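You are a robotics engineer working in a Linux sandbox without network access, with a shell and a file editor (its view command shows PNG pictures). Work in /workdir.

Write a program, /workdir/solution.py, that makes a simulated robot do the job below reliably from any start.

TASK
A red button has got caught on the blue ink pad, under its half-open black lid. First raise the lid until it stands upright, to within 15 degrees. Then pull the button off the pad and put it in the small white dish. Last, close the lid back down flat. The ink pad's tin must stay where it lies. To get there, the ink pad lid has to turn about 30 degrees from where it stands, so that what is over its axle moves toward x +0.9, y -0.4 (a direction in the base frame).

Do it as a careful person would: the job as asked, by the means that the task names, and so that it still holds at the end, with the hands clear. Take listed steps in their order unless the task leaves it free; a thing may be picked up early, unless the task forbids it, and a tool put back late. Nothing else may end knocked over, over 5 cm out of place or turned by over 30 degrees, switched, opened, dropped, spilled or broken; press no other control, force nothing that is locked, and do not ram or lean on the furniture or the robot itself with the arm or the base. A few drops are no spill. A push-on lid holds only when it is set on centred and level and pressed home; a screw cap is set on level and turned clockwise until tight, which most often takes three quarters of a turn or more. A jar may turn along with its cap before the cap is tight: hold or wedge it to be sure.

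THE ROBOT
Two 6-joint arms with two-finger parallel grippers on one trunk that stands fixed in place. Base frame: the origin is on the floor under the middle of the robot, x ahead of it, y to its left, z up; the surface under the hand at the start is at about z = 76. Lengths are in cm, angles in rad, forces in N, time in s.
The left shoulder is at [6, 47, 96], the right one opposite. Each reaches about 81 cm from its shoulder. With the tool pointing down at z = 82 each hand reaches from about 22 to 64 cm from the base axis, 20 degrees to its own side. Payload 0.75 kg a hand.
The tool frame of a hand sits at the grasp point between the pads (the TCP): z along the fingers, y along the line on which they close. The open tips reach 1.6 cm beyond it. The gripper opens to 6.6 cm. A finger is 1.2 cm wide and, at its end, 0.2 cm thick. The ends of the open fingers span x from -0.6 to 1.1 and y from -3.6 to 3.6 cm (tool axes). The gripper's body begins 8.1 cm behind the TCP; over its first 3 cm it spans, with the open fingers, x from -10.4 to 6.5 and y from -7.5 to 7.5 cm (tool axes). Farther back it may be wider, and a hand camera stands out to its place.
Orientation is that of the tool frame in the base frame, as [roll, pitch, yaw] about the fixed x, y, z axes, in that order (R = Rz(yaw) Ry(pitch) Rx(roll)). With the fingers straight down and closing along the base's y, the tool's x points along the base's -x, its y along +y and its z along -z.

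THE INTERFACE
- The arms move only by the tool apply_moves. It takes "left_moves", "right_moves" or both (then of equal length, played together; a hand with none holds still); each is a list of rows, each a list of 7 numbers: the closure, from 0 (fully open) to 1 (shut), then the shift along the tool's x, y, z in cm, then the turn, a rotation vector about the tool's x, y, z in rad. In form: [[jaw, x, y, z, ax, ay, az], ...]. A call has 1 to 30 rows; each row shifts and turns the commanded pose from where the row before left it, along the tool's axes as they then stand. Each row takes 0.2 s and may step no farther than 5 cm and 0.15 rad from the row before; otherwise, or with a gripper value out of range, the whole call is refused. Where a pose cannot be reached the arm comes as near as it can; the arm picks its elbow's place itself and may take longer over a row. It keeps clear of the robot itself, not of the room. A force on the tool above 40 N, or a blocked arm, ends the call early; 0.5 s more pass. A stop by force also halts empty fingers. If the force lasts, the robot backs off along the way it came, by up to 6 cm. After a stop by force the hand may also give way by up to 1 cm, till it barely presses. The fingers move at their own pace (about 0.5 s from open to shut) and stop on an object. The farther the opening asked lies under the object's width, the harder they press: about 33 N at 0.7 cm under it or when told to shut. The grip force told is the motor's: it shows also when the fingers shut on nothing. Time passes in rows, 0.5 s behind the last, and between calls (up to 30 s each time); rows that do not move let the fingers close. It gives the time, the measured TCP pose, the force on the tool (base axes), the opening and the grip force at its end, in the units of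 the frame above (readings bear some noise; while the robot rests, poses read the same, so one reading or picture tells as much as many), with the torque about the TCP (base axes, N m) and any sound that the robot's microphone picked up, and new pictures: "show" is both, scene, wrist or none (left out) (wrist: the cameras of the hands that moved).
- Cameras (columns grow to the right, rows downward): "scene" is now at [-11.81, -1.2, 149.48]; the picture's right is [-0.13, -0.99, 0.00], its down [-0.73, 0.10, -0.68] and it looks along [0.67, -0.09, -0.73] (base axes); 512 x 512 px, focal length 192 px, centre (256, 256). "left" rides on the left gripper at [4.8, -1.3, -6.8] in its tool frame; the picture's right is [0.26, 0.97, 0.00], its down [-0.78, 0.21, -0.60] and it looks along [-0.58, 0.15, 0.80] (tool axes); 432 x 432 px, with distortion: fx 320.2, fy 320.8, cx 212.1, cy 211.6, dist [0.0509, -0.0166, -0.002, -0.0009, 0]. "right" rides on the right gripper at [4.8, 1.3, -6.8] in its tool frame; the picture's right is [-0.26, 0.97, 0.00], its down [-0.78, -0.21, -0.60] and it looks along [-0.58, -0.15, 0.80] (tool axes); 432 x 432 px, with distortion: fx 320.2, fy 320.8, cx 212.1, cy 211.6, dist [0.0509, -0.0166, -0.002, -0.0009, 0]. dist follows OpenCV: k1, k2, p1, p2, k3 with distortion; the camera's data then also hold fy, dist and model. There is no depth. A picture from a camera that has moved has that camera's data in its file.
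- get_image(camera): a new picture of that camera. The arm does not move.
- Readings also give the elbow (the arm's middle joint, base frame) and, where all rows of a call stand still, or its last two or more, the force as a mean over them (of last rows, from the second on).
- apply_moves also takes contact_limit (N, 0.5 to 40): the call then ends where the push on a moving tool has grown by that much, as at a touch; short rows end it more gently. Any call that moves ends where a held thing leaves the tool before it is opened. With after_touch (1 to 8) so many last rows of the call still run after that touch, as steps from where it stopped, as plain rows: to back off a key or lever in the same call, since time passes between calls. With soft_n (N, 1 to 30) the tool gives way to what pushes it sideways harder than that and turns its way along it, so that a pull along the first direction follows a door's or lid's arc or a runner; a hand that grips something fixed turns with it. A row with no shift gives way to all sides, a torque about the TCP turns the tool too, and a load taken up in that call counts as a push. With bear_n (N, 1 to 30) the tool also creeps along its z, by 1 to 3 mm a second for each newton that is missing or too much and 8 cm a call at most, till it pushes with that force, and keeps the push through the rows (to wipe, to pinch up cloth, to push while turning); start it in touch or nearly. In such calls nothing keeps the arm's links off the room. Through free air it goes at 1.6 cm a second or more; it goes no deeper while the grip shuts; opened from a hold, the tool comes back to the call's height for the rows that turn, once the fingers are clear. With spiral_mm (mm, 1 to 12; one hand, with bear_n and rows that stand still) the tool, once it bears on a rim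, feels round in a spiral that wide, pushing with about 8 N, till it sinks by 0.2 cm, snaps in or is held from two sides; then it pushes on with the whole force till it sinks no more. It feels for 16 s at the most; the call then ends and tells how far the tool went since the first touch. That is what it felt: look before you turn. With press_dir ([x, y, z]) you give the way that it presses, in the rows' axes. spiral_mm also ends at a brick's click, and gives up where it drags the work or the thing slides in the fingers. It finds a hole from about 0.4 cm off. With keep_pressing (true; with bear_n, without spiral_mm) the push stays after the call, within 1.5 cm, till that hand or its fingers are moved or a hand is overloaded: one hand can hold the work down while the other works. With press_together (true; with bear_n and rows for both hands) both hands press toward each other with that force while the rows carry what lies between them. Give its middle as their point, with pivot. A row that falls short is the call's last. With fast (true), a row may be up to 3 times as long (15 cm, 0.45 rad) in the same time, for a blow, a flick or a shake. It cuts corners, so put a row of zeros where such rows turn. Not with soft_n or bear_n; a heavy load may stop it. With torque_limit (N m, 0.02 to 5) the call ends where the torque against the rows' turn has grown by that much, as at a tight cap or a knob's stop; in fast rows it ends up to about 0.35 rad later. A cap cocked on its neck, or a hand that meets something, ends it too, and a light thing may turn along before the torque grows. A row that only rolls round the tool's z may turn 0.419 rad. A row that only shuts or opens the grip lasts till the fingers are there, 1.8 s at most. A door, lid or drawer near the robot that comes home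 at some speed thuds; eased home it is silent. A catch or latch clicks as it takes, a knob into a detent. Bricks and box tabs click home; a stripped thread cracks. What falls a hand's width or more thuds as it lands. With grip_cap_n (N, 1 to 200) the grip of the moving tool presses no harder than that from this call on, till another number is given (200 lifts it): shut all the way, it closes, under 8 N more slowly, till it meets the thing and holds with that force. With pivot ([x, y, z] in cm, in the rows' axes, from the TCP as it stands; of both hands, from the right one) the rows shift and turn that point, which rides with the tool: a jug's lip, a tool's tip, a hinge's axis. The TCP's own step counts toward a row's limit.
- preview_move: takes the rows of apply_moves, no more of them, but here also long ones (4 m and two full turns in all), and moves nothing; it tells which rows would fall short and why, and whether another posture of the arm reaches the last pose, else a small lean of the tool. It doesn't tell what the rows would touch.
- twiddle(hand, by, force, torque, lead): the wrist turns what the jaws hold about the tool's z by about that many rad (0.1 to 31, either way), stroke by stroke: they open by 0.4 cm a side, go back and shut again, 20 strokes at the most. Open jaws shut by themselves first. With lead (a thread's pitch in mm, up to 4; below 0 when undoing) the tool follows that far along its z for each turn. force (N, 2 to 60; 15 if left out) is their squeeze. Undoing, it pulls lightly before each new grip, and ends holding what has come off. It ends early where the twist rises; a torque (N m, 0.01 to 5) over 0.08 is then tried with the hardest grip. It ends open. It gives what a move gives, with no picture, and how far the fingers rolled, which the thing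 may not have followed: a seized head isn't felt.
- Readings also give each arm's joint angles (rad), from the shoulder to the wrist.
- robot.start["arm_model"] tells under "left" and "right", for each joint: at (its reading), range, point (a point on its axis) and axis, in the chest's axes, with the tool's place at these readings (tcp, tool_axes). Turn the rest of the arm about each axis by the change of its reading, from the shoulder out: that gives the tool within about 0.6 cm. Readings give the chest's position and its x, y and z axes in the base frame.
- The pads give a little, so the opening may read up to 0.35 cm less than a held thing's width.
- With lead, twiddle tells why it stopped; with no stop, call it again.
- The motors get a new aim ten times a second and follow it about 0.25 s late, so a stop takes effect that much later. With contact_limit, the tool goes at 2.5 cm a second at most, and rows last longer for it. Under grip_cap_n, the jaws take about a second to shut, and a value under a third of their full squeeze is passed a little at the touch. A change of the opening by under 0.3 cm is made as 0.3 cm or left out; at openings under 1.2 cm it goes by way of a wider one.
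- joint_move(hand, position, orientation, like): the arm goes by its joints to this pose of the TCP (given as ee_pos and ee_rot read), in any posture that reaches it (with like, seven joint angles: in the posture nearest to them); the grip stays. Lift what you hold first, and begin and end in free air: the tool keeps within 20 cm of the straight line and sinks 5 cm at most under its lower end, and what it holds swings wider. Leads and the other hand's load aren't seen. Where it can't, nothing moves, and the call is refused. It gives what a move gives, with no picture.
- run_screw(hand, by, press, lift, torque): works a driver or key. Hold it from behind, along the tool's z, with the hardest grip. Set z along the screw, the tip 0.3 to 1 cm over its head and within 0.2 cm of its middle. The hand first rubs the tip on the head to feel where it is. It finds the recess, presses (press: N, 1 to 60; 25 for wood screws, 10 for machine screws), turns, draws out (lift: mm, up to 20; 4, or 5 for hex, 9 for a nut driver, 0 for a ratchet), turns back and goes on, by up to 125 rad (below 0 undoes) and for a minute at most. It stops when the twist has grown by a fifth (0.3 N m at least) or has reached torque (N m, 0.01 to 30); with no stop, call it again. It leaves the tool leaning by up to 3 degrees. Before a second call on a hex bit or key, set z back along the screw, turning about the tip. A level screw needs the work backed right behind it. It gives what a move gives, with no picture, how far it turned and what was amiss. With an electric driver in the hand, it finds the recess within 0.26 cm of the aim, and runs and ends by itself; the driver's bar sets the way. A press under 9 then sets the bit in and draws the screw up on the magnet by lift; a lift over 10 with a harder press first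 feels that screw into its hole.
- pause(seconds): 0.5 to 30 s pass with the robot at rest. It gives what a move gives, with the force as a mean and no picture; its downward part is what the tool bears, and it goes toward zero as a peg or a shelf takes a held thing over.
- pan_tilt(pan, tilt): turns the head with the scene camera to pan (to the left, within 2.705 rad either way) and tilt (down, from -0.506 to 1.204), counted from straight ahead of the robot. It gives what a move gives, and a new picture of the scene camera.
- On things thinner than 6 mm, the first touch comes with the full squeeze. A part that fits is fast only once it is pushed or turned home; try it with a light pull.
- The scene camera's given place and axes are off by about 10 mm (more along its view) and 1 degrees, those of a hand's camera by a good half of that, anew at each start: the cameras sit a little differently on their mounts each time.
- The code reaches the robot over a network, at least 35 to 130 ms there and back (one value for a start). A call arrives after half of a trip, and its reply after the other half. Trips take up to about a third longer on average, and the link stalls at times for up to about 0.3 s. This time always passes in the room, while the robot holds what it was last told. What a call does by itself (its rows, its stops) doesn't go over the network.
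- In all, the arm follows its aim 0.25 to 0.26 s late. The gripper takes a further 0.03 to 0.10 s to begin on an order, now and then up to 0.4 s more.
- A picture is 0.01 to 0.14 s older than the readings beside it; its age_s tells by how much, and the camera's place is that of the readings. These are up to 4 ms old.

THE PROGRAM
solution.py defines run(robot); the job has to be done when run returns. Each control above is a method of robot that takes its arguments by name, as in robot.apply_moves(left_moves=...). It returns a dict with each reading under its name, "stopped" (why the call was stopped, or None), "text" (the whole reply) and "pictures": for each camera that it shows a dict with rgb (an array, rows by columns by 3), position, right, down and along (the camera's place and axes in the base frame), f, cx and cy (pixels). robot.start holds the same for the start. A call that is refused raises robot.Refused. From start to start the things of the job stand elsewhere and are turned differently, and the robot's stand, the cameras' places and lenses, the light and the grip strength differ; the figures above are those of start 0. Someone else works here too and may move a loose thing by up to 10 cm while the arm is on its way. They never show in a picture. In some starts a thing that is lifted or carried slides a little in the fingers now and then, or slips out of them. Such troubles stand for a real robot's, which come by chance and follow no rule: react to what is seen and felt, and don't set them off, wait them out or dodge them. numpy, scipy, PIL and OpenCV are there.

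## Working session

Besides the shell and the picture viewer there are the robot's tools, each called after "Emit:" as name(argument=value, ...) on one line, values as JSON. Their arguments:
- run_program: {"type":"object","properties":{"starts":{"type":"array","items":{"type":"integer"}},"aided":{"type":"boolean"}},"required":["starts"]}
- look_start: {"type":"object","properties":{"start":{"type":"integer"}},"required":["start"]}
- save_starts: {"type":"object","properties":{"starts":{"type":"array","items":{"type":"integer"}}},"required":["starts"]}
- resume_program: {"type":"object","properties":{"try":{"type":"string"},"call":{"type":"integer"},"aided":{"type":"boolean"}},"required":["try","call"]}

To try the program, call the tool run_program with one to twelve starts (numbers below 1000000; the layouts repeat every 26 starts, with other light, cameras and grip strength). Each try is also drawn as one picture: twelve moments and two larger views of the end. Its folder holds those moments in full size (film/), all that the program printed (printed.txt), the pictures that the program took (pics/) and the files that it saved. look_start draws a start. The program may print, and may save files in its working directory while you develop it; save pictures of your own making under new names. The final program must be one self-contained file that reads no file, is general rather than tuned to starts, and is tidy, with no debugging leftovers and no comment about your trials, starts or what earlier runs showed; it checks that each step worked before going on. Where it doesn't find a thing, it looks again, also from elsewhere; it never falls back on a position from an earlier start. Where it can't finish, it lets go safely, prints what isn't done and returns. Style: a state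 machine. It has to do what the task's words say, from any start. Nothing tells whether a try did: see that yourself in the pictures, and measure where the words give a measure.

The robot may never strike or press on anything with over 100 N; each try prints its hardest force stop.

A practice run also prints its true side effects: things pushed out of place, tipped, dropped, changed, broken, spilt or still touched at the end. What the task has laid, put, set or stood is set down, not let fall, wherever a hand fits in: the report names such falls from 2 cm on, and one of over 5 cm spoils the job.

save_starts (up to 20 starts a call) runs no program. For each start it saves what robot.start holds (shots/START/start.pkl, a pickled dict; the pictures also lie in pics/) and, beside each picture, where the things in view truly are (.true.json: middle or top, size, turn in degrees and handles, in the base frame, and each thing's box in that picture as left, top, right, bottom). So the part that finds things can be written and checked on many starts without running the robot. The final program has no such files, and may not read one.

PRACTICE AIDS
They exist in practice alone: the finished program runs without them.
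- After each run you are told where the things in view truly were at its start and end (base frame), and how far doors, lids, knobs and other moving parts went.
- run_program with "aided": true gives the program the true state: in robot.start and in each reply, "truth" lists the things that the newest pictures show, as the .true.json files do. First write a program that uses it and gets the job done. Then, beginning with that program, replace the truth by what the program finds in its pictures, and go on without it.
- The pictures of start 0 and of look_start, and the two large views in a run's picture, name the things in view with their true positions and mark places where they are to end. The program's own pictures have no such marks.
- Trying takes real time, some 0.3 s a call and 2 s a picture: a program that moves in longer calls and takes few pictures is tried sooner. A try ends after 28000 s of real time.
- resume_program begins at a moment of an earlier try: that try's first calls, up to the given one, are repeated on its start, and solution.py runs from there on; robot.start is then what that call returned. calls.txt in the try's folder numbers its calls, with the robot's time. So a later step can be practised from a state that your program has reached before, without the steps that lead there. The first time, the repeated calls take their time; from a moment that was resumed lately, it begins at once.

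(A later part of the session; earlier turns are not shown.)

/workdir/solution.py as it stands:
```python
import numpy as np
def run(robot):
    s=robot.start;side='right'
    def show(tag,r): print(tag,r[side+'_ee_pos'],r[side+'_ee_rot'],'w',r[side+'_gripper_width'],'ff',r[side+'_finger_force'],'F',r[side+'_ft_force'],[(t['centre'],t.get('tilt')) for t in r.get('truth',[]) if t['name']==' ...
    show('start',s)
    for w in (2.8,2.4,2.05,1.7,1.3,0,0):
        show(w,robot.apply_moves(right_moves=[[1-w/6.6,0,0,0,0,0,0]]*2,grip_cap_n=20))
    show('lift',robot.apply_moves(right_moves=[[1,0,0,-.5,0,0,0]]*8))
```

```bash
cd /workdir && ls && wc -l src/* dev/* && cat build.sh && cat src/a_head.py src/a2_const.py src/b_geom.py
```

```text
build.sh
dev
my
pics
runs
shots
solution.py
src
start0
tab.py
    42 src/a2_const.py
    19 src/a_head.py
   100 src/b_geom.py
   402 src/c_vision.py
   162 src/d_hand.py
   467 src/e_job.py
    36 dev/arm2.py
    48 dev/arm3.py
    93 dev/calib.py
    23 dev/e1.py
    32 dev/e2.py
    25 dev/e3.py
    21 dev/e4.py
    40 dev/fcal.py
    22 dev/fcal2.py
    19 dev/kin.py
    51 dev/lib0.py
    23 dev/load.py
    13 dev/mont.py
     8 dev/t1.py
    19 dev/t2.py
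    17 dev/t3.py
     7 dev/t4.py
    28 dev/t_b.py
    27 dev/t_d.py
    12 dev/t_d0.py
    21 dev/t_f.py
    10 dev/t_f2.py
    34 dev/t_k.py
    36 dev/t_p.py
    12 dev/t_s.py
    12 dev/t_shut.py
    12 dev/t_shut2.py
    34 dev/wrap.py
  1927 total
#!/bin/bash
cd /workdir
if [ "$1" = final ]; then cat src/a_head.py src/a2_const.py src/b_geom.py src/c_vision.py src/d_hand.py src/e_job.py | grep -v '# DEV$' > solution.py
else cat src/a_head.py src/a2_const.py src/b_geom.py src/c_vision.py src/d_hand.py src/e_job.py dev/wrap.py $1 > solution.py; fi
python3 -c "import ast;ast.parse(open('/workdir/solution.py').read())"; python3 -m pyflakes solution.py 2>/dev/null; wc -l solution.py
"""Raise the ink pad's lid, move the button to the white dish, close the lid.

The arms' readings are off by about a centimetre and some degrees, so every
fine move is measured with the camera of the hand that makes it: against that
hand's own fingertips and against the known shape of the thing it works on.
Lengths are in cm, angles in rad unless a name says otherwise.
"""
from collections import Counter

import cv2
import numpy as np
from scipy.ndimage import gaussian_filter, gaussian_filter1d, map_coordinates
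from scipy.signal import fftconvolve
from scipy.spatial.transform import Rotation

rad = np.radians
UP = np.array([0.0, 0.0, 1.0])
FINGERS_DOWN = np.diag([-1.0, 1.0, -1.0])


# The hand. The tip frame has the tool's axes and lies midway between the fingers' ends.
TIP = [0.39, 0.0, 1.6]
FULL_OPENING = 6.6
FINGER_HALF_WIDTH, FINGER_THICKNESS = 0.48, 0.29
FINGER_FRONT, FINGER_BACK, FINGER_OUTSIDE, FINGER_INSIDE = 0.345, 0.207, 0.418, 0.095  # slopes of its faces
FINGER_HEEL = (0.7, 0.07)  # how far behind and below the tip a finger touches down
HAND_BODY = [[-10.8, -7.5, -12.7], [6.1, 7.5, -9.7]]
HAND_CAMERA = [[2.4, -3.5, -9.7], [6.4, 3.5, -7.4]]

# The arm. Friction leaves each joint this far from its aim.
LAG_MIDDLE = [0.0, 0.012, -0.004, 0.001, 0.006, 0.0]
LAG_HALF_WIDTH = [0.0035, 0.019, 0.009, 0.003, 0.0045, 0.004]
LAG_DRIFT = [0.0012, 0.004, 0.004, 0.0012, 0.0025, 0.0012]
LEAST_TURN = [0.0007, 0.0007, 0.0012, 0.002, 0.002, 0.003]
RESERVE = 1.8  # of the arm's stretch
ROW_TIME = 0.2
BRISK, STEADY, GENTLE = 18.0, 9.0, 3.0  # cm/s
GRIP_FORCE = 20.0

# The things, as boxes (two corners) or rings (middle radius, half thickness).
TABLE = 76.0
TIN = [[-3.6, -5.5, 0.0], [3.6, 5.5, 0.83]]
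FELT = [[-3.12, -5.04, 0.83], [3.12, 5.04, 1.2]]
LID = [[-7.4, -5.53, 0.03], [-0.13, 5.53, 0.77]]
HINGE = [3.75, 0.0, 0.8]
OPENS_TOWARD = [0.9, -0.4, 0.0]
BUTTON = (0.895, 0.2)
DISH_RIM = (4.38, 0.12)
DISH_HEIGHT, DISH_DEPTH, DISH_FOOT = 3.1, 2.1, 2.6

# Places of the fingertips.
PARKING = [26.0, 31.0, 97.0]
OVERHEAD = TABLE + 11.5
CARRYING = TABLE + 4.7
PAD_LOOKOUTS = [[-10, 0, 12.5], [-16, 0, 20], [-10, 0, 12.5], [-12, 4, 15], [-12, -4, 15]]  # in the pad's frame
TABLE_LOOKOUTS = [[28, 16, 102], [28, 2, 102], [18, 8, 102]]  # y toward the hand's own side

# The job.
UPRIGHT, UPRIGHT_RANGE, FLAT = rad(94), (rad(86), rad(101)), rad(3)
PICK_OPENING = 3.2
MOST_VISITS = 8

# ---------------------------------------------------------------- geometry

def turn(vector):
    return Rotation.from_rotvec(vector).as_matrix()


def turn_between(start, end):
    """The rotation vector, in base axes, that takes one orientation to another."""
    return Rotation.from_matrix(end @ start.T).as_rotvec()


def unit(vector):
    return vector / np.maximum(np.linalg.norm(vector, axis=-1, keepdims=True), 1e-12)


def bearing(vector):
    return np.arctan2(vector[1], vector[0])


def level(angle):
    return np.array([np.cos(angle), np.sin(angle), 0.0])


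def wrap(angle):
    return (angle + np.pi) % (2 * np.pi) - np.pi


def attitude(heading, lean=0.0):
    """Tool axes with the camera looking along heading and the fingers leaning that way."""
    return turn(UP * heading) @ turn([0.0, -lean, 0.0]) @ FINGERS_DOWN


class Pose:
    """A frame: its origin p and its axes, the columns of R."""

    def __init__(self, p, R):
        self.p, self.R = np.array(p, float), np.array(R, float)

    def __mul__(self, other):
        return Pose(self.place(other.p), self.R @ other.R)

    def inverse(self):
        return Pose(-self.p @ self.R, self.R.T)

    def place(self, points):
        return np.asarray(points) @ self.R.T + self.p

    def local(self, points):
        return (np.asarray(points) - self.p) @ self.R

    def moved(self, shift, rotation=(0.0, 0.0, 0.0)):
        return Pose(self.p + shift, turn(rotation) @ self.R)

    def toward(self, other, part):
        return self.moved((other.p - self.p) * part, turn_between(self.R, other.R) * part)


class Chain:
    """Kinematics of one arm, in the frame of its readings."""

    def __init__(self, model, chest):
        self.joints = [i for i, (low, high) in enumerate(model["range"]) if high > low]
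        self.zero, self.limits, points, axes = (
            np.array(model[key], float)[self.joints] for key in ("at", "range", "point", "axis"))
        self.points, self.axes = chest.place(points), unit(axes @ chest.R.T)
        tool_axes = Rotation.from_matrix(np.transpose(model["tool_axes"])).as_matrix()
        self.tool = chest * Pose(model["tcp"], tool_axes)
        self.shoulder = self.points[1]
        self.wrist = self.tool.local(self.points[4])
        self.span = np.linalg.norm(np.diff(self.points[[1, 2, 4]], axis=0), axis=1).sum()

    def forward(self, angles):
        """The tool's pose and its Jacobian."""
        frame, points, axes = Pose(np.zeros(3), np.eye(3)), [], []
        turns = turn(self.axes * (angles - self.zero)[:, None])
        for point, axis, R in zip(self.points, self.axes, turns):
            points.append(frame.place(point))
            axes.append(frame.R @ axis)
            frame = frame * Pose(point - R @ point, R)
        tool = frame * self.tool
        return tool, np.hstack([np.cross(axes, tool.p - np.array(points)), axes]).T

    def inverse(self, pose, seed):
        """The joint angles next to seed that reach pose, or None."""
        angles = np.array(seed, float)
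        for _ in range(40):
            tool, jacobian = self.forward(angles)
            miss = np.r_[pose.p - tool.p, turn_between(tool.R, pose.R)]
            if np.abs(miss).max() < 1e-4:
                inside = (angles > self.limits[:, 0]) & (angles < self.limits[:, 1])
                return angles if inside.all() else None
            step = np.linalg.lstsq(jacobian, miss, rcond=None)[0]
            angles += step * min(1.0, 0.3 / np.abs(step).max())
        return None

    def slack(self, pose):
        """How much farther the wrist could be stretched at this pose."""
        return self.span - np.linalg.norm(pose.place(self.wrist) - self.shoulder)
```

```bash
cd /workdir && cat src/c_vision.py
```

```text
# ---------------------------------------------------------------- pictures

class View:
    """One picture, the pose of its camera, and the fingers that hide part of it."""

    def __init__(self, picture, pose=None, fingers=None):
        self.rgb = gaussian_filter(picture["rgb"].astype(np.float32), (0.7, 0.7, 0))
        self.focal = np.array([picture["f"], picture.get("fy", picture["f"])], float)
        self.middle = np.array([picture["cx"], picture["cy"]], float)
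        self.dist = np.array(picture.get("dist", np.zeros(5)), float)
        self.size = np.array(self.rgb.shape[1::-1])
        axes = np.column_stack([picture[key] for key in ("right", "down", "along")])
        self.pose = pose or Pose(picture["position"], Rotation.from_matrix(axes).as_matrix())
        self.fingers = fingers

    def pixels(self, points):
        """Where points, given in the camera's frame, lie in the picture."""
        flat = np.clip(points[..., :2] / np.maximum(points[..., 2:], 0.1), -2.0, 2.0)
        x, y = flat[..., 0], flat[..., 1]
        k1, k2, p1, p2, k3 = self.dist
        r = x * x + y * y
        gain = 1 + np.minimum(r, 1.5) * (k1 + np.minimum(r, 1.5) * (k2 + r * k3))
        return np.stack([x * gain + 2 * p1 * x * y + p2 * (r + 2 * x * x),
                         y * gain + p1 * (r + 2 * y * y) + 2 * p2 * x * y], -1) * self.focal + self.middle

    def rays(self, pixels):
        """The rays, in the camera's frame, through these pixels."""
        pixels = np.asarray(pixels, float)
        rays = np.concatenate([(pixels - self.middle) / self.focal, np.ones_like(pixels[..., :1])], -1)
        for _ in range(4):
            rays[..., :2] += (pixels - self.pixels(rays)) / self.focal
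        return rays

    def on_level(self, pixels, height):
        """Where the rays through these pixels meet a level plane."""
        rays = self.rays(pixels) @ self.pose.R.T
        return self.pose.p + rays * (height - self.pose.p[2]) / np.minimum(rays[..., 2:], -1e-3)

    def sees(self, points, margin=4.0):
        """Which points, given in the camera's frame, are in the picture and clear of the fingers."""
        pixels = self.pixels(points)
        seen = (points[..., 2] > 1) & ((pixels > margin) & (pixels < self.size - 1 - margin)).all(-1)
        if self.fingers is not None:
            seen &= ~self.fingers.hide(points, margin / self.focal[0])
        return seen

    def blobs(self, mask, smallest):
        """The pixels of each connected patch of a mask, the largest first."""
        count, labels, stats, _ = cv2.connectedComponentsWithStats(mask.astype(np.uint8))
        order = sorted(range(1, count), key=lambda i: -stats[i, cv2.CC_STAT_AREA])
        return [np.argwhere(labels == i)[:, ::-1] for i in order[:12] if stats[i, cv2.CC_STAT_AREA] >= smallest]


def sample(image, pixels):
    return map_coordinates(image, [pixels[..., 1], pixels[..., 0]], order=1, mode="nearest")


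def outline_in(view, model, params):
    """The visible part of a model's outline: which of its points, where, and their normals.

    model.points gives each point with a neighbour along the outline; model.sides
    tells on which side of it one of model.images is brighter, and which image.
    """
    points = model.points(params)
    side, image = model.sides(params)
    chosen = np.flatnonzero((side != 0) & view.sees(points[0]))
    here, ahead = view.pixels(points[:, chosen])
    normals = unit((ahead - here)[:, ::-1] * [-1, 1]) * side[chosen, None]
    return chosen, here, normals, image[chosen]


def profiles(model, here, normals, image, offsets):
    pixels = here[:, None] + normals[:, None] * np.asarray(offsets)[:, None]
    values = np.zeros(pixels.shape[:2])
    for i, channel in enumerate(model.images):
        values[image == i] = sample(channel, pixels[image == i])
    return values


class Fit:
    """A model's parameters, moved from a guess until its outline lies on the picture's edges.

    spread is how far each may be off the guess; reaches are the search widths in
    pixels, round by round. support is the share of the outline that found an edge.
    """

    def __init__(self, view, model, guess, spread, reaches):
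        self.view, self.model = view, model
        self.guess, self.spread = np.array(guess, float), np.array(spread, float)
        self.params, self.support, self.count = self.guess.copy(), 0.0, 0
        for reach in reaches:
            self.improve(reach)

    def improve(self, reach):
        chosen, here, normals, image = outline_in(self.view, self.model, self.params)
        self.support, self.count = 0.0, 0
        if len(chosen) < 10:
            return
        offsets = np.arange(-reach - 2, reach + 2.1, 0.25)
        slope = 4 * gaussian_filter1d(profiles(self.model, here, normals, image, offsets), 2.5, order=1)
        slope, offsets = slope[:, 6:-6], offsets[6:-6]
        best = (slope * np.exp(-0.3 * (offsets / reach) ** 2)).argmax(1)
        found = (slope[np.arange(len(best)), best] > self.model.faintest) & (best > 0) & (best < len(offsets) - 1)
        if found.sum() < 10:
            return
        edges, normals = (here + normals * offsets[best, None])[found], normals[found]

        def misses(params):
            return ((self.view.pixels(self.model.points(params)[0, chosen[found]]) - edges) * normals).sum(1)

        scale = max(reach / 3, 0.6)
        for _ in range(4):
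            miss = misses(self.params)
            slopes = np.array([misses(self.params + step) - miss for step in np.diag(self.spread * 1e-3)]).T * 1e3
            weights = 0.15 / (scale ** 2 + miss ** 2)
            normal = slopes.T @ (slopes * weights[:, None]) + np.eye(len(self.params))
            pull = slopes.T @ (miss * weights) + (self.params - self.guess) / self.spread
            self.params = self.params - np.linalg.solve(normal, pull) * self.spread
        self.count = int((np.abs(misses(self.params)) < 1.5).sum())
        self.support = self.count / len(chosen)

    def merit(self):
        return self.count * self.support ** 2


# ---------------------------------------------------------------- the fingers

def finger_corners(opening, depth):
    """The corners of a cut through the +y finger, this far from its end, in the tip frame."""
    front, back = -FINGER_HALF_WIDTH - FINGER_FRONT * depth, FINGER_HALF_WIDTH + FINGER_BACK * depth
    inner = opening / 2 + FINGER_INSIDE * depth
    outer = opening / 2 + FINGER_THICKNESS + FINGER_OUTSIDE * depth
    return np.array([[front, inner, -depth], [back, inner, -depth], [back, outer, -depth], [front, outer, -depth]])


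class Fingers:
    """The outline of the fingertips; the parameters are the camera's place in the tip frame."""

    faintest = 3.0

    def __init__(self, view, mount, opening):
        self.mount, self.images = mount, [view.rgb[..., 0]]
        end, front, back = (finger_corners(opening, depth) for depth in (0.0, 2.0, 1.5))
        self.lines = np.array([[end[1], end[0]], [end[0], front[0]], [back[2], end[2]]])
        self.lines = np.concatenate([self.lines, self.lines[:, ::-1] * [1, -1, 1]])
        parts = np.linspace(0.12, 0.88, 14)[None, None, :, None] + np.array([0, 0.01])[:, None, None, None]
        start, end = self.lines[:, :1], self.lines[:, 1:]
        self.outline = (start + (end - start) * parts).reshape(2, -1, 3)

    def points(self, params):
        return (self.outline - params[..., None, None, :]) @ self.mount.R

    def sides(self, params):
        count = self.outline.shape[1]
        return np.ones(count), np.zeros(count, int)

    def hide(self, points, margin):
        lines = self.mount.local(self.lines)
        outside = unit(points) @ unit(np.cross(lines[:, 0], lines[:, 1])).T > margin
        return ~outside[..., :3].any(-1) | ~outside[..., 3:].any(-1)


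def find_fingers(view, mount, opening):
    """Fit the fingertips in a picture of a camera that may sit a few cm off its mount."""
    model = Fingers(view, mount, opening)
    across, deep = np.arange(-1.65, 1.66, 0.15), np.arange(-3.3, 3.31, 0.3)
    shifts = np.stack(np.meshgrid(across, across, deep), -1).reshape(-1, 3) @ mount.R.T
    here, ahead = np.moveaxis(view.pixels(model.points(mount.p + shifts)[:, :, ::3]), 1, 0)
    normals = unit((ahead - here)[..., ::-1] * [-1, 1])
    image = np.log(model.images[0] + 20)
    contrast = sample(image, here + 5 * normals) - sample(image, here - 5 * normals)
    best = np.clip(contrast, -0.5, 0.5).sum(1).argmax()
    return Fit(view, model, mount.p + shifts[best], [0.5] * 3, (8, 4, 2, 2))


# ---------------------------------------------------------------- the ink pad

def lid_frame(angle):
    """The lid in the pad's frame: from the hinge, with -x along the lid and z out of its top."""
    return Pose(HINGE, turn([0.0, angle, 0.0]))


class InkPad:
    """The outline of the tin, felt and lid.

    The parameters are a shift and a turn of the camera, and the lid's angle. The
    pad's frame lies on the table under its middle, with x toward the hinge.
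    """

    faintest = 3.0
    BACKGROUND, BLACK, BLUE, RIM = range(4)

    def __init__(self, view, pad):
        self.camera = pad.inverse() * view.pose
        self.pixel, self.with_lid = 1 / view.focal[0], True
        self.images = [view.rgb[..., 0], view.rgb[..., 2] - view.rgb[..., 0]]
        self.boxes = np.array([TIN, FELT, LID])
        points, ways, owners = [], [], []
        for owner, (low, high) in enumerate(self.boxes):
            for axis in range(3):
                count = int((high[axis] - low[axis]) / 0.25)
                for picks in ((0, 0), (0, 1), (1, 0), (1, 1)):
                    edge = np.tile(np.where(np.insert(picks, axis, 0), high, low), (count, 1))
                    edge[:, axis] += (np.arange(count) + 0.5) / count * (high[axis] - low[axis])
                    points.extend(edge)
                    ways += [np.eye(3)[axis]] * count
                    owners += [owner] * count
        self.outline = np.array([points, np.array(points) + 0.01 * np.array(ways)])
        self.owners = np.array(owners)

    def camera_at(self, params):
        return self.camera.moved(params[:3], params[3:6])

    def points(self, params):
        points = np.where((self.owners == 2)[:, None], lid_frame(params[6]).place(self.outline), self.outline)
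        return self.camera_at(params).local(points)

    def first_hit(self, params, rays):
        """The colour that each ray from the camera meets first, and how far off."""
        camera = self.camera_at(params)
        distances = []
        for frame, box in zip((camera, camera, lid_frame(params[6]).inverse() * camera), self.boxes):
            walls = (box[:, None] - frame.p) / (rays @ frame.R.T + 1e-12)
            near, far = walls.min(0).max(1), walls.max(0).min(1)
            distances.append(np.where((near < far) & (near > 0), near, np.inf))
        distances.append(np.full(len(rays), 1e6))
        nearest = np.argmin(distances, 0)
        colours = np.array([self.BLACK, self.BLUE, self.BLACK, self.BACKGROUND])[nearest]
        colours[(nearest == 2) & (near == walls[0, :, 0])] = self.RIM
        return colours, np.min(distances, 0)

    def sides(self, params):
        here, ahead = self.points(params)
        rays, across = unit(here), unit(np.cross(here, ahead))
        in_front = self.first_hit(params, rays)[1] > np.linalg.norm(here, axis=1) - 0.02
        colours = np.array([self.first_hit(params, rays + across * self.pixel * k)[0] for k in (-3.5, -0.2, 0.2, 3.5)])
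        on_felt = self.owners == 1
        on_lip = (self.owners == 2) & (self.outline[0, :, ::2] == LID[0][::2]).all(1) & (params[6] > 0.5)
        bright = colours == np.select([on_felt, on_lip], [self.BLUE, self.RIM], self.BACKGROUND)
        side = (bright[2:].all(0) & ~bright[:2].any(0)).astype(int) - (bright[:2].all(0) & ~bright[2:].any(0))
        wanted = np.where(on_felt, self.outline[0, :, 2] == FELT[1][2], self.with_lid or self.owners == 0)
        return side * (in_front & wanted), on_felt.astype(int)

    def slid_into_place(self, view, angle):
        """Parameters that slide the outline across the picture to where it parts dark from bright best."""
        params = np.r_[np.zeros(6), angle]
        chosen, here, normals, image = outline_in(view, self, params)
        ticks = np.arange(-60.0, 61, 4)
        slides = np.stack(np.meshgrid(ticks, ticks), -1).reshape(-1, 1, 2)
        inside, outside = (np.log(20 + sample(self.images[0], (here + k * normals)[image == 0] + slides))
                           for k in (-4, 4))
        slide = slides[np.clip(outside - inside, -0.4, 0.4).sum(1).argmax(), 0]
        params[:3] = -self.camera.R[:, :2] @ (slide / view.focal) * self.camera.local(np.zeros(3))[2]
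        return params

    def likely_angles(self, view, params):
        """The few lid angles at which the lid's outline meets the most edges."""
        angles, scores = rad(np.arange(0, 151, 2.5)), []
        for angle in angles:
            chosen, here, normals, image = outline_in(view, self, np.r_[params[:6], angle])
            values = np.log(20 + np.abs(profiles(self, here, normals, image, np.arange(-3.0, 3.1))))
            scores.append(np.minimum((values[:, 3:] - values[:, :-3]).max(1), 0.5)[self.owners[chosen] == 2].sum())
        padded = np.r_[-np.inf, scores, -np.inf]
        peaks = np.flatnonzero((padded[1:-1] >= padded[:-2]) & (padded[1:-1] > padded[2:]))
        return angles[sorted(peaks, key=lambda i: -scores[i])[:3]]


def felts_in(view):
    """Poses of the blue patches that have about the felt's size, the likeliest first."""
    red, green, blue = np.moveaxis(view.rgb, -1, 0)
    blueness = (blue - np.maximum(red, green)) / (blue + 15)
    mask = cv2.morphologyEx((blueness > 0.3).astype(np.uint8), cv2.MORPH_OPEN, np.ones((2, 2)))
    length, width = np.subtract(*FELT[::-1])[[1, 0]]
    found = []
    for blob in view.blobs(mask, 20):
        points = view.on_level(blob, TABLE + FELT[1][2])
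        corners = cv2.boxPoints(cv2.minAreaRect(points[:, :2].astype(np.float32)))
        short, long = sorted(np.diff(corners[:3], axis=0), key=np.linalg.norm)
        misfit = abs(np.linalg.norm(long) / length - 1) + 0.5 * abs(np.linalg.norm(short) / width - 1)
        if misfit < 0.55:
            normal = np.cross([*long, 0.0], UP)
            heading = bearing(normal * np.sign(normal @ OPENS_TOWARD))
            found.append((misfit - 2 * blueness[blob[:, 1], blob[:, 0]].mean(),
                          Pose([*corners.mean(0), TABLE], turn(UP * heading))))
    return [pose for _, pose in sorted(found, key=lambda item: item[0])]


def fit_pad(view, pad, angle):
    """Fit the whole pad where the camera's pose is roughly known; angle is the lid's expected one."""
    model = InkPad(view, pad)
    spread, reaches = np.array([1.0, 1.0, 1.0, 0.06, 0.06, 0.06, 0.1]), (14, 10, 6, 3, 2)
    guesses = [np.zeros(7)] + [model.slid_into_place(view, start) for start in {0.0, angle}]
    fits = [Fit(view, model, guess, spread, reaches) for guess in guesses]
    guesses = [np.r_[np.zeros(6), max(angle, 1.0)]]
    for felt in felts_in(view)[:1]:
        aligned = felt.inverse() * view.pose
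        guesses.append(np.r_[aligned.p - model.camera.p, turn_between(model.camera.R, aligned.R), max(angle, 1.0)])
    model.with_lid = False
    base = max(fits + [Fit(view, model, guess, spread, reaches) for guess in guesses], key=Fit.merit)
    model.with_lid = True
    fits += [Fit(view, model, np.r_[base.params[:6], start], spread, (5, 3, 2, 2))
             for start in model.likely_angles(view, base.params)]
    return max(fits, key=Fit.merit)


def refit_pad(view, pad, angle):
    """Fit the pad in a close view, soon after a whole fit by the same camera."""
    spread = [0.5, 0.5, 0.5, 0.012, 0.012, 0.012, 0.015]
    return Fit(view, InkPad(view, pad), np.r_[np.zeros(6), angle], spread, (18, 12, 6, 3, 2))


# ---------------------------------------------------------------- the button and the dish

class Ring:
    """The outline of a round, nearly level rim; the parameters are its middle and its tilt."""

    faintest = 2.5

    def __init__(self, view, shape, image):
        self.camera, (self.radius, self.tube), self.images = view.pose, shape, [image]
        self.spokes = np.array([level(angle) for angle in np.arange(90) * rad(4)])

    def points(self, params):
        R = turn([*params[3:], 0.0])
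        spokes, tangents = self.spokes @ R.T, np.cross(UP, self.spokes) @ R.T
        core = params[:3] + self.radius * spokes
        edge = core + self.tube * unit(np.cross(core - self.camera.p, tangents))
        return self.camera.local([edge, edge + 0.01 * tangents])

    def sides(self, params):
        return -np.ones(len(self.spokes)), np.zeros(len(self.spokes), int)


def redness(view):
    red, green, blue = np.moveaxis(view.rgb, -1, 0)
    return (red - np.maximum(green, blue)) / (red + 15)


def buttons_in(view, height):
    """The middles of red patches that have about the button's size at this height."""
    found = []
    for blob in view.blobs(redness(view) > 0.42, 3):
        points = view.on_level(blob, height)
        (x, y), radius = cv2.minEnclosingCircle(points[:, :2].astype(np.float32))
        if 0.4 < radius / sum(BUTTON) < 1.7:
            found.append(np.array([x, y, height]))
    return found


def fit_button(view, middle):
    model = Ring(view, BUTTON, 300 * np.clip(redness(view), 0.15, 0.42))
    return Fit(view, model, np.r_[middle, 0, 0], [1.0, 1.0, 1.0, 0.04, 0.04], (10, 6, 3, 2, 2))


def dishes_in(view, near, within, least_score):
    """Places around a point where a round edge of the dish's size holds an even white, the likeliest first."""
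    step = 0.2
    ticks = np.arange(-within - 6, within + 6, step)
    grid = np.stack(np.broadcast_arrays(near[0] + ticks[:, None], near[1] + ticks, TABLE + DISH_HEIGHT), -1)
    points = view.pose.local(grid)
    seen = view.sees(points).astype(float)
    palest = view.rgb.min(-1)
    white = np.log((20 + sample(palest, view.pixels(points))) / (20 + np.percentile(palest, 97)))
    slope = (gaussian_filter(white, 1.0, (1, 0)) + 1j * gaussian_filter(white, 1.0, (0, 1))) / step
    edges = slope ** 2 / (np.abs(slope) ** 2 + 0.15 ** 2)
    spokes = step * (np.arange(-27, 28)[:, None] + 1j * np.arange(-27, 28))
    ring, disc = np.exp(-((np.abs(spokes) - sum(DISH_RIM)) / 0.3) ** 2), 1.0 * (np.abs(spokes) < 3.6)

    def mean_under(image, weights, phase=1.0):
        total = fftconvolve(image * seen, weights * phase, "same").real
        return total / np.maximum(fftconvolve(seen, weights, "same"), 0.45 * weights.sum())

    score = (mean_under(edges, ring, np.exp(-2j * np.angle(spokes)))
             - 0.4 * mean_under(np.abs(edges), disc) + 0.6 * mean_under(np.minimum(white, 0), disc))
    score[np.linalg.norm(grid[..., :2] - near[:2], axis=-1) > within] = 0
    found = []
    while score.max() > least_score and len(found) < 3:
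        found.append(grid[np.unravel_index(score.argmax(), score.shape)])
        print("      dish score", found[-1], score.max())  # DEV
        score[np.linalg.norm(grid - found[-1], axis=-1) < 6] = 0
    return found


def fit_dish(view, middle):
    model = Ring(view, DISH_RIM, view.rgb.mean(-1))
    return Fit(view, model, np.r_[middle, 0, 0], [1.0, 1.0, 1.0, 0.04, 0.04], (12, 8, 4, 2, 2))



def plain_share(view, middle):
    """How much of what shows inside a dish's rim there is plain and pale."""
    spots = [middle + radius * level(angle) for radius in np.arange(0.6, 3.9, 0.4) for angle in rad(np.arange(0, 360, 10))]
    points = view.pose.local(spots)
    pixels = view.pixels(points[view.sees(points)])
    pixels = pixels[sample(redness(view), pixels) < 0.3]
    if len(pixels) < 30:
        return 0.0
    palest, brightest = view.rgb.min(-1), view.rgb.max(-1)
    pattern = np.abs(palest - gaussian_filter(palest, 4)) / (palest + 20)
    plain = (pattern < 0.04) & (palest > 0.78 * brightest) & (palest > 0.35 * np.percentile(palest, 97))
    return sample(1.0 * plain, pixels).mean()
```

```bash
cd /workdir && cat src/d_hand.py
```

```text
# ---------------------------------------------------------------- the arms

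class Trouble(Exception):
    """A step did not go as planned."""


class Friction:
    """How far each joint rests from its aim: a middle, less a half width against its last way."""

    def __init__(self):
        self.values = np.column_stack([LAG_MIDDLE, LAG_HALF_WIDTH])
        self.doubt = np.array([np.diag([2 * drift, 0.2 * half]) ** 2 for drift, half in zip(LAG_DRIFT, LAG_HALF_WIDTH)])

    def lag(self, ways):
        return self.values[:, 0] - self.values[:, 1] * ways

    def learn(self, ways, lags, swing):
        """Take in the lags read after a move that turned some joint by swing."""
        self.doubt[:, 0, 0] += (np.array(LAG_DRIFT) * (0.4 + 5 * swing)) ** 2
        for joint in np.flatnonzero(ways):
            row, doubt = np.array([1.0, -ways[joint]]), self.doubt[joint]
            gain = doubt @ row / (row @ doubt @ row + 1.5e-3 ** 2)
            self.values[joint] += gain * (lags[joint] - row @ self.values[joint])
            doubt -= np.outer(gain, row @ doubt)


class Hand:
    """One arm, steered by the pose of its fingertips: the reading, righted by what its camera saw."""

    def __init__(self, robot, side):
        start = robot.start
        self.robot, self.side = robot, side
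        self.chain = Chain(start["arm_model"][side], Pose(start["chest position"], np.transpose(start["chest axes"])))
        self.friction, self.righting = Friction(), Pose(np.zeros(3), np.eye(3))
        self.note(start)
        self.aim, self.closure = self.reading, 0.0
        self.mount = self.tip.inverse() * View(start["pictures"][side]).pose
        self.home = Pose(np.multiply(PARKING, [1, np.sign(self.chain.shoulder[1]), 1]), attitude(0.0, rad(-15)))

    def note(self, reply):
        axes = Rotation.from_euler("xyz", reply[f"{self.side}_ee_rot"]).as_matrix()
        self.reading = Pose(reply[f"{self.side}_ee_pos"], axes)
        self.opening = reply[f"{self.side}_gripper_width"]
        rough = np.array(reply[f"{self.side}_joint angles"])[self.chain.joints]
        exact = self.chain.inverse(self.reading, rough)
        self.angles = rough if exact is None else exact

    @property
    def tip(self):
        return Pose(self.reading.place(TIP) + self.righting.p, self.righting.R @ self.reading.R)

    def right_to(self, tip):
        """Take this as the fingertips' true pose."""
        self.righting = Pose(tip.p - self.reading.place(TIP), tip.R @ self.reading.R.T)

    def reading_at(self, tip):
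        axes = self.righting.R.T @ tip.R
        return Pose(tip.p - self.righting.p - axes @ TIP, axes)

    def holds_button(self):
        return self.closure == 1.0 and 0.6 < self.opening / (2 * sum(BUTTON)) < 1.2

    def heading(self):
        return bearing(np.cross(self.tip.R[:, 1], UP))

    def outward(self, point):
        return bearing(point - self.chain.shoulder)

    def reaches(self, tip):
        return self.chain.slack(self.reading_at(tip)) > RESERVE

    def leaned_into_reach(self, tip):
        """This pose, with the fingers leaning away from the shoulder as far as it takes."""
        axis = np.cross(level(self.outward(tip.p)), UP)
        for lean in rad(np.arange(0, 61, 2)):
            if self.reaches(tip.moved(0.0, axis * lean)):
                break
        return tip.moved(0.0, axis * lean)

    def look(self):
        reply = self.robot.get_image(camera=self.side)
        view = View(reply["pictures"][self.side], self.tip * self.mount)
        view.fingers = Fingers(view, self.mount, self.opening)
        return view

    def rows_to(self, goal):
        """The rows that take the commanded pose to goal."""
        start, change, rows = self.aim, self.aim.inverse() * goal, []
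        count = int(1 + max(np.linalg.norm(change.p) / 4.9, np.linalg.norm(turn_between(np.eye(3), change.R)) / 0.145))
        for part in np.arange(1, count + 1) / count:
            aim = start.toward(goal, part)
            step, self.aim = self.aim.inverse() * aim, aim
            rows.append([self.closure, *step.p.tolist(), *turn_between(np.eye(3), step.R).tolist()])
        return rows

    def play(self, rows, **options):
        for first in range(0, len(rows), 30):
            reply = self.robot.apply_moves(**{f"{self.side}_moves": rows[first:first + 30]}, **options)
            self.note(reply)
            if reply["stopped"]:
                self.aim = self.reading
                raise Trouble(f"the {self.side} hand was stopped: {reply['stopped']}")

    def follow(self, path):
        """Take the tip through these poses, a row each, aiming past them by the joints' friction."""
        course = [self.angles]
        for tip in path:
            course.append(self.chain.inverse(self.reading_at(tip), course[-1]))
            if course[-1] is None:
                raise Trouble(f"the {self.side} hand can't reach {tip.p.round(1)}")
        rows, run = [], np.zeros(6)
        for before, after in zip(course, course[1:]):
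            run = np.where((after - before) * run >= 0, run, 0.0) + after - before
            ways = np.sign(run) * (np.abs(run) > LEAST_TURN)
            aimed = after - self.friction.lag(ways)
            rows += self.rows_to(self.chain.forward(aimed)[0])
        self.play(rows + [[self.closure] + [0.0] * 6])
        self.friction.learn(ways, self.angles - aimed, np.abs(course[-1] - course[0])[:5].max())
        print(f"        {self.side[0]} {len(rows):2d} at {self.tip.p} err {self.tip.p - path[-1].p} {np.degrees(turn_between(path[-1].R, self.tip.R)).round(1)} lag {np.rint((self.angles - aimed) * 1e3).astype(int)} ways {ways.astype(int)} open {self.opening}")  # DEV

    def move(self, goal, speed=BRISK):
        """Go straight to goal, starting and ending softly."""
        start = self.tip
        length = max(np.linalg.norm(goal.p - start.p), 20 * np.linalg.norm(turn_between(start.R, goal.R)))
        count = int(1 + np.pi / 2 * length / (speed * ROW_TIME))
        self.follow([start.toward(goal, (1 - np.cos(np.pi * k / count)) / 2) for k in range(1, count + 1)])

    def settle(self, goal, within, speed=GENTLE):
        """Move to goal, and once or twice more if the tip came to rest farther off than within."""
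        for _ in range(3):
            self.move(goal, speed)
            if np.linalg.norm(self.tip.p - goal.p) < within:
                break

    def sink_to(self, height):
        """Go on down in small steps, to this height or till the tip stays behind at a touch."""
        while self.tip.p[2] > height + 0.03:
            before = self.tip.p[2]
            step = np.clip(before - height, 0.06, 0.15)
            self.play(self.rows_to(self.aim.moved(-step * UP)) + [[self.closure] + [0.0] * 6])
            print(f"        sink {step:.2f} -> {before - self.tip.p[2]:.2f} at {self.tip.p} to {height:.2f}")  # DEV
            if before - self.tip.p[2] < 0.3 * step:
                break

    def travel(self, goal):
        """Go to goal over the top of everything."""
        start = self.tip
        if np.linalg.norm((goal.p - start.p)[:2]) > 3:
            if start.p[2] < OVERHEAD - 1:
                self.move(self.leaned_into_reach(Pose([*start.p[:2], OVERHEAD], start.R)))
            if goal.p[2] < OVERHEAD - 1:
                self.move(self.leaned_into_reach(Pose([*goal.p[:2], OVERHEAD], goal.R)))
        self.move(self.leaned_into_reach(goal))

    def set_opening(self, opening, rows=3):
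        """Open or shut the fingers over some rows, the arm resting in the middle of its friction."""
        ease = self.rows_to(self.chain.forward(self.angles - self.friction.lag(0))[0])
        closures = np.linspace(1 - self.opening / FULL_OPENING, 1 - opening / FULL_OPENING, rows + 1)[1:].clip(0, 1)
        self.closure = float(closures[-1])
        self.play(ease + [[float(closure)] + [0.0] * 6 for closure in (*closures, self.closure)], grip_cap_n=GRIP_FORCE)
```

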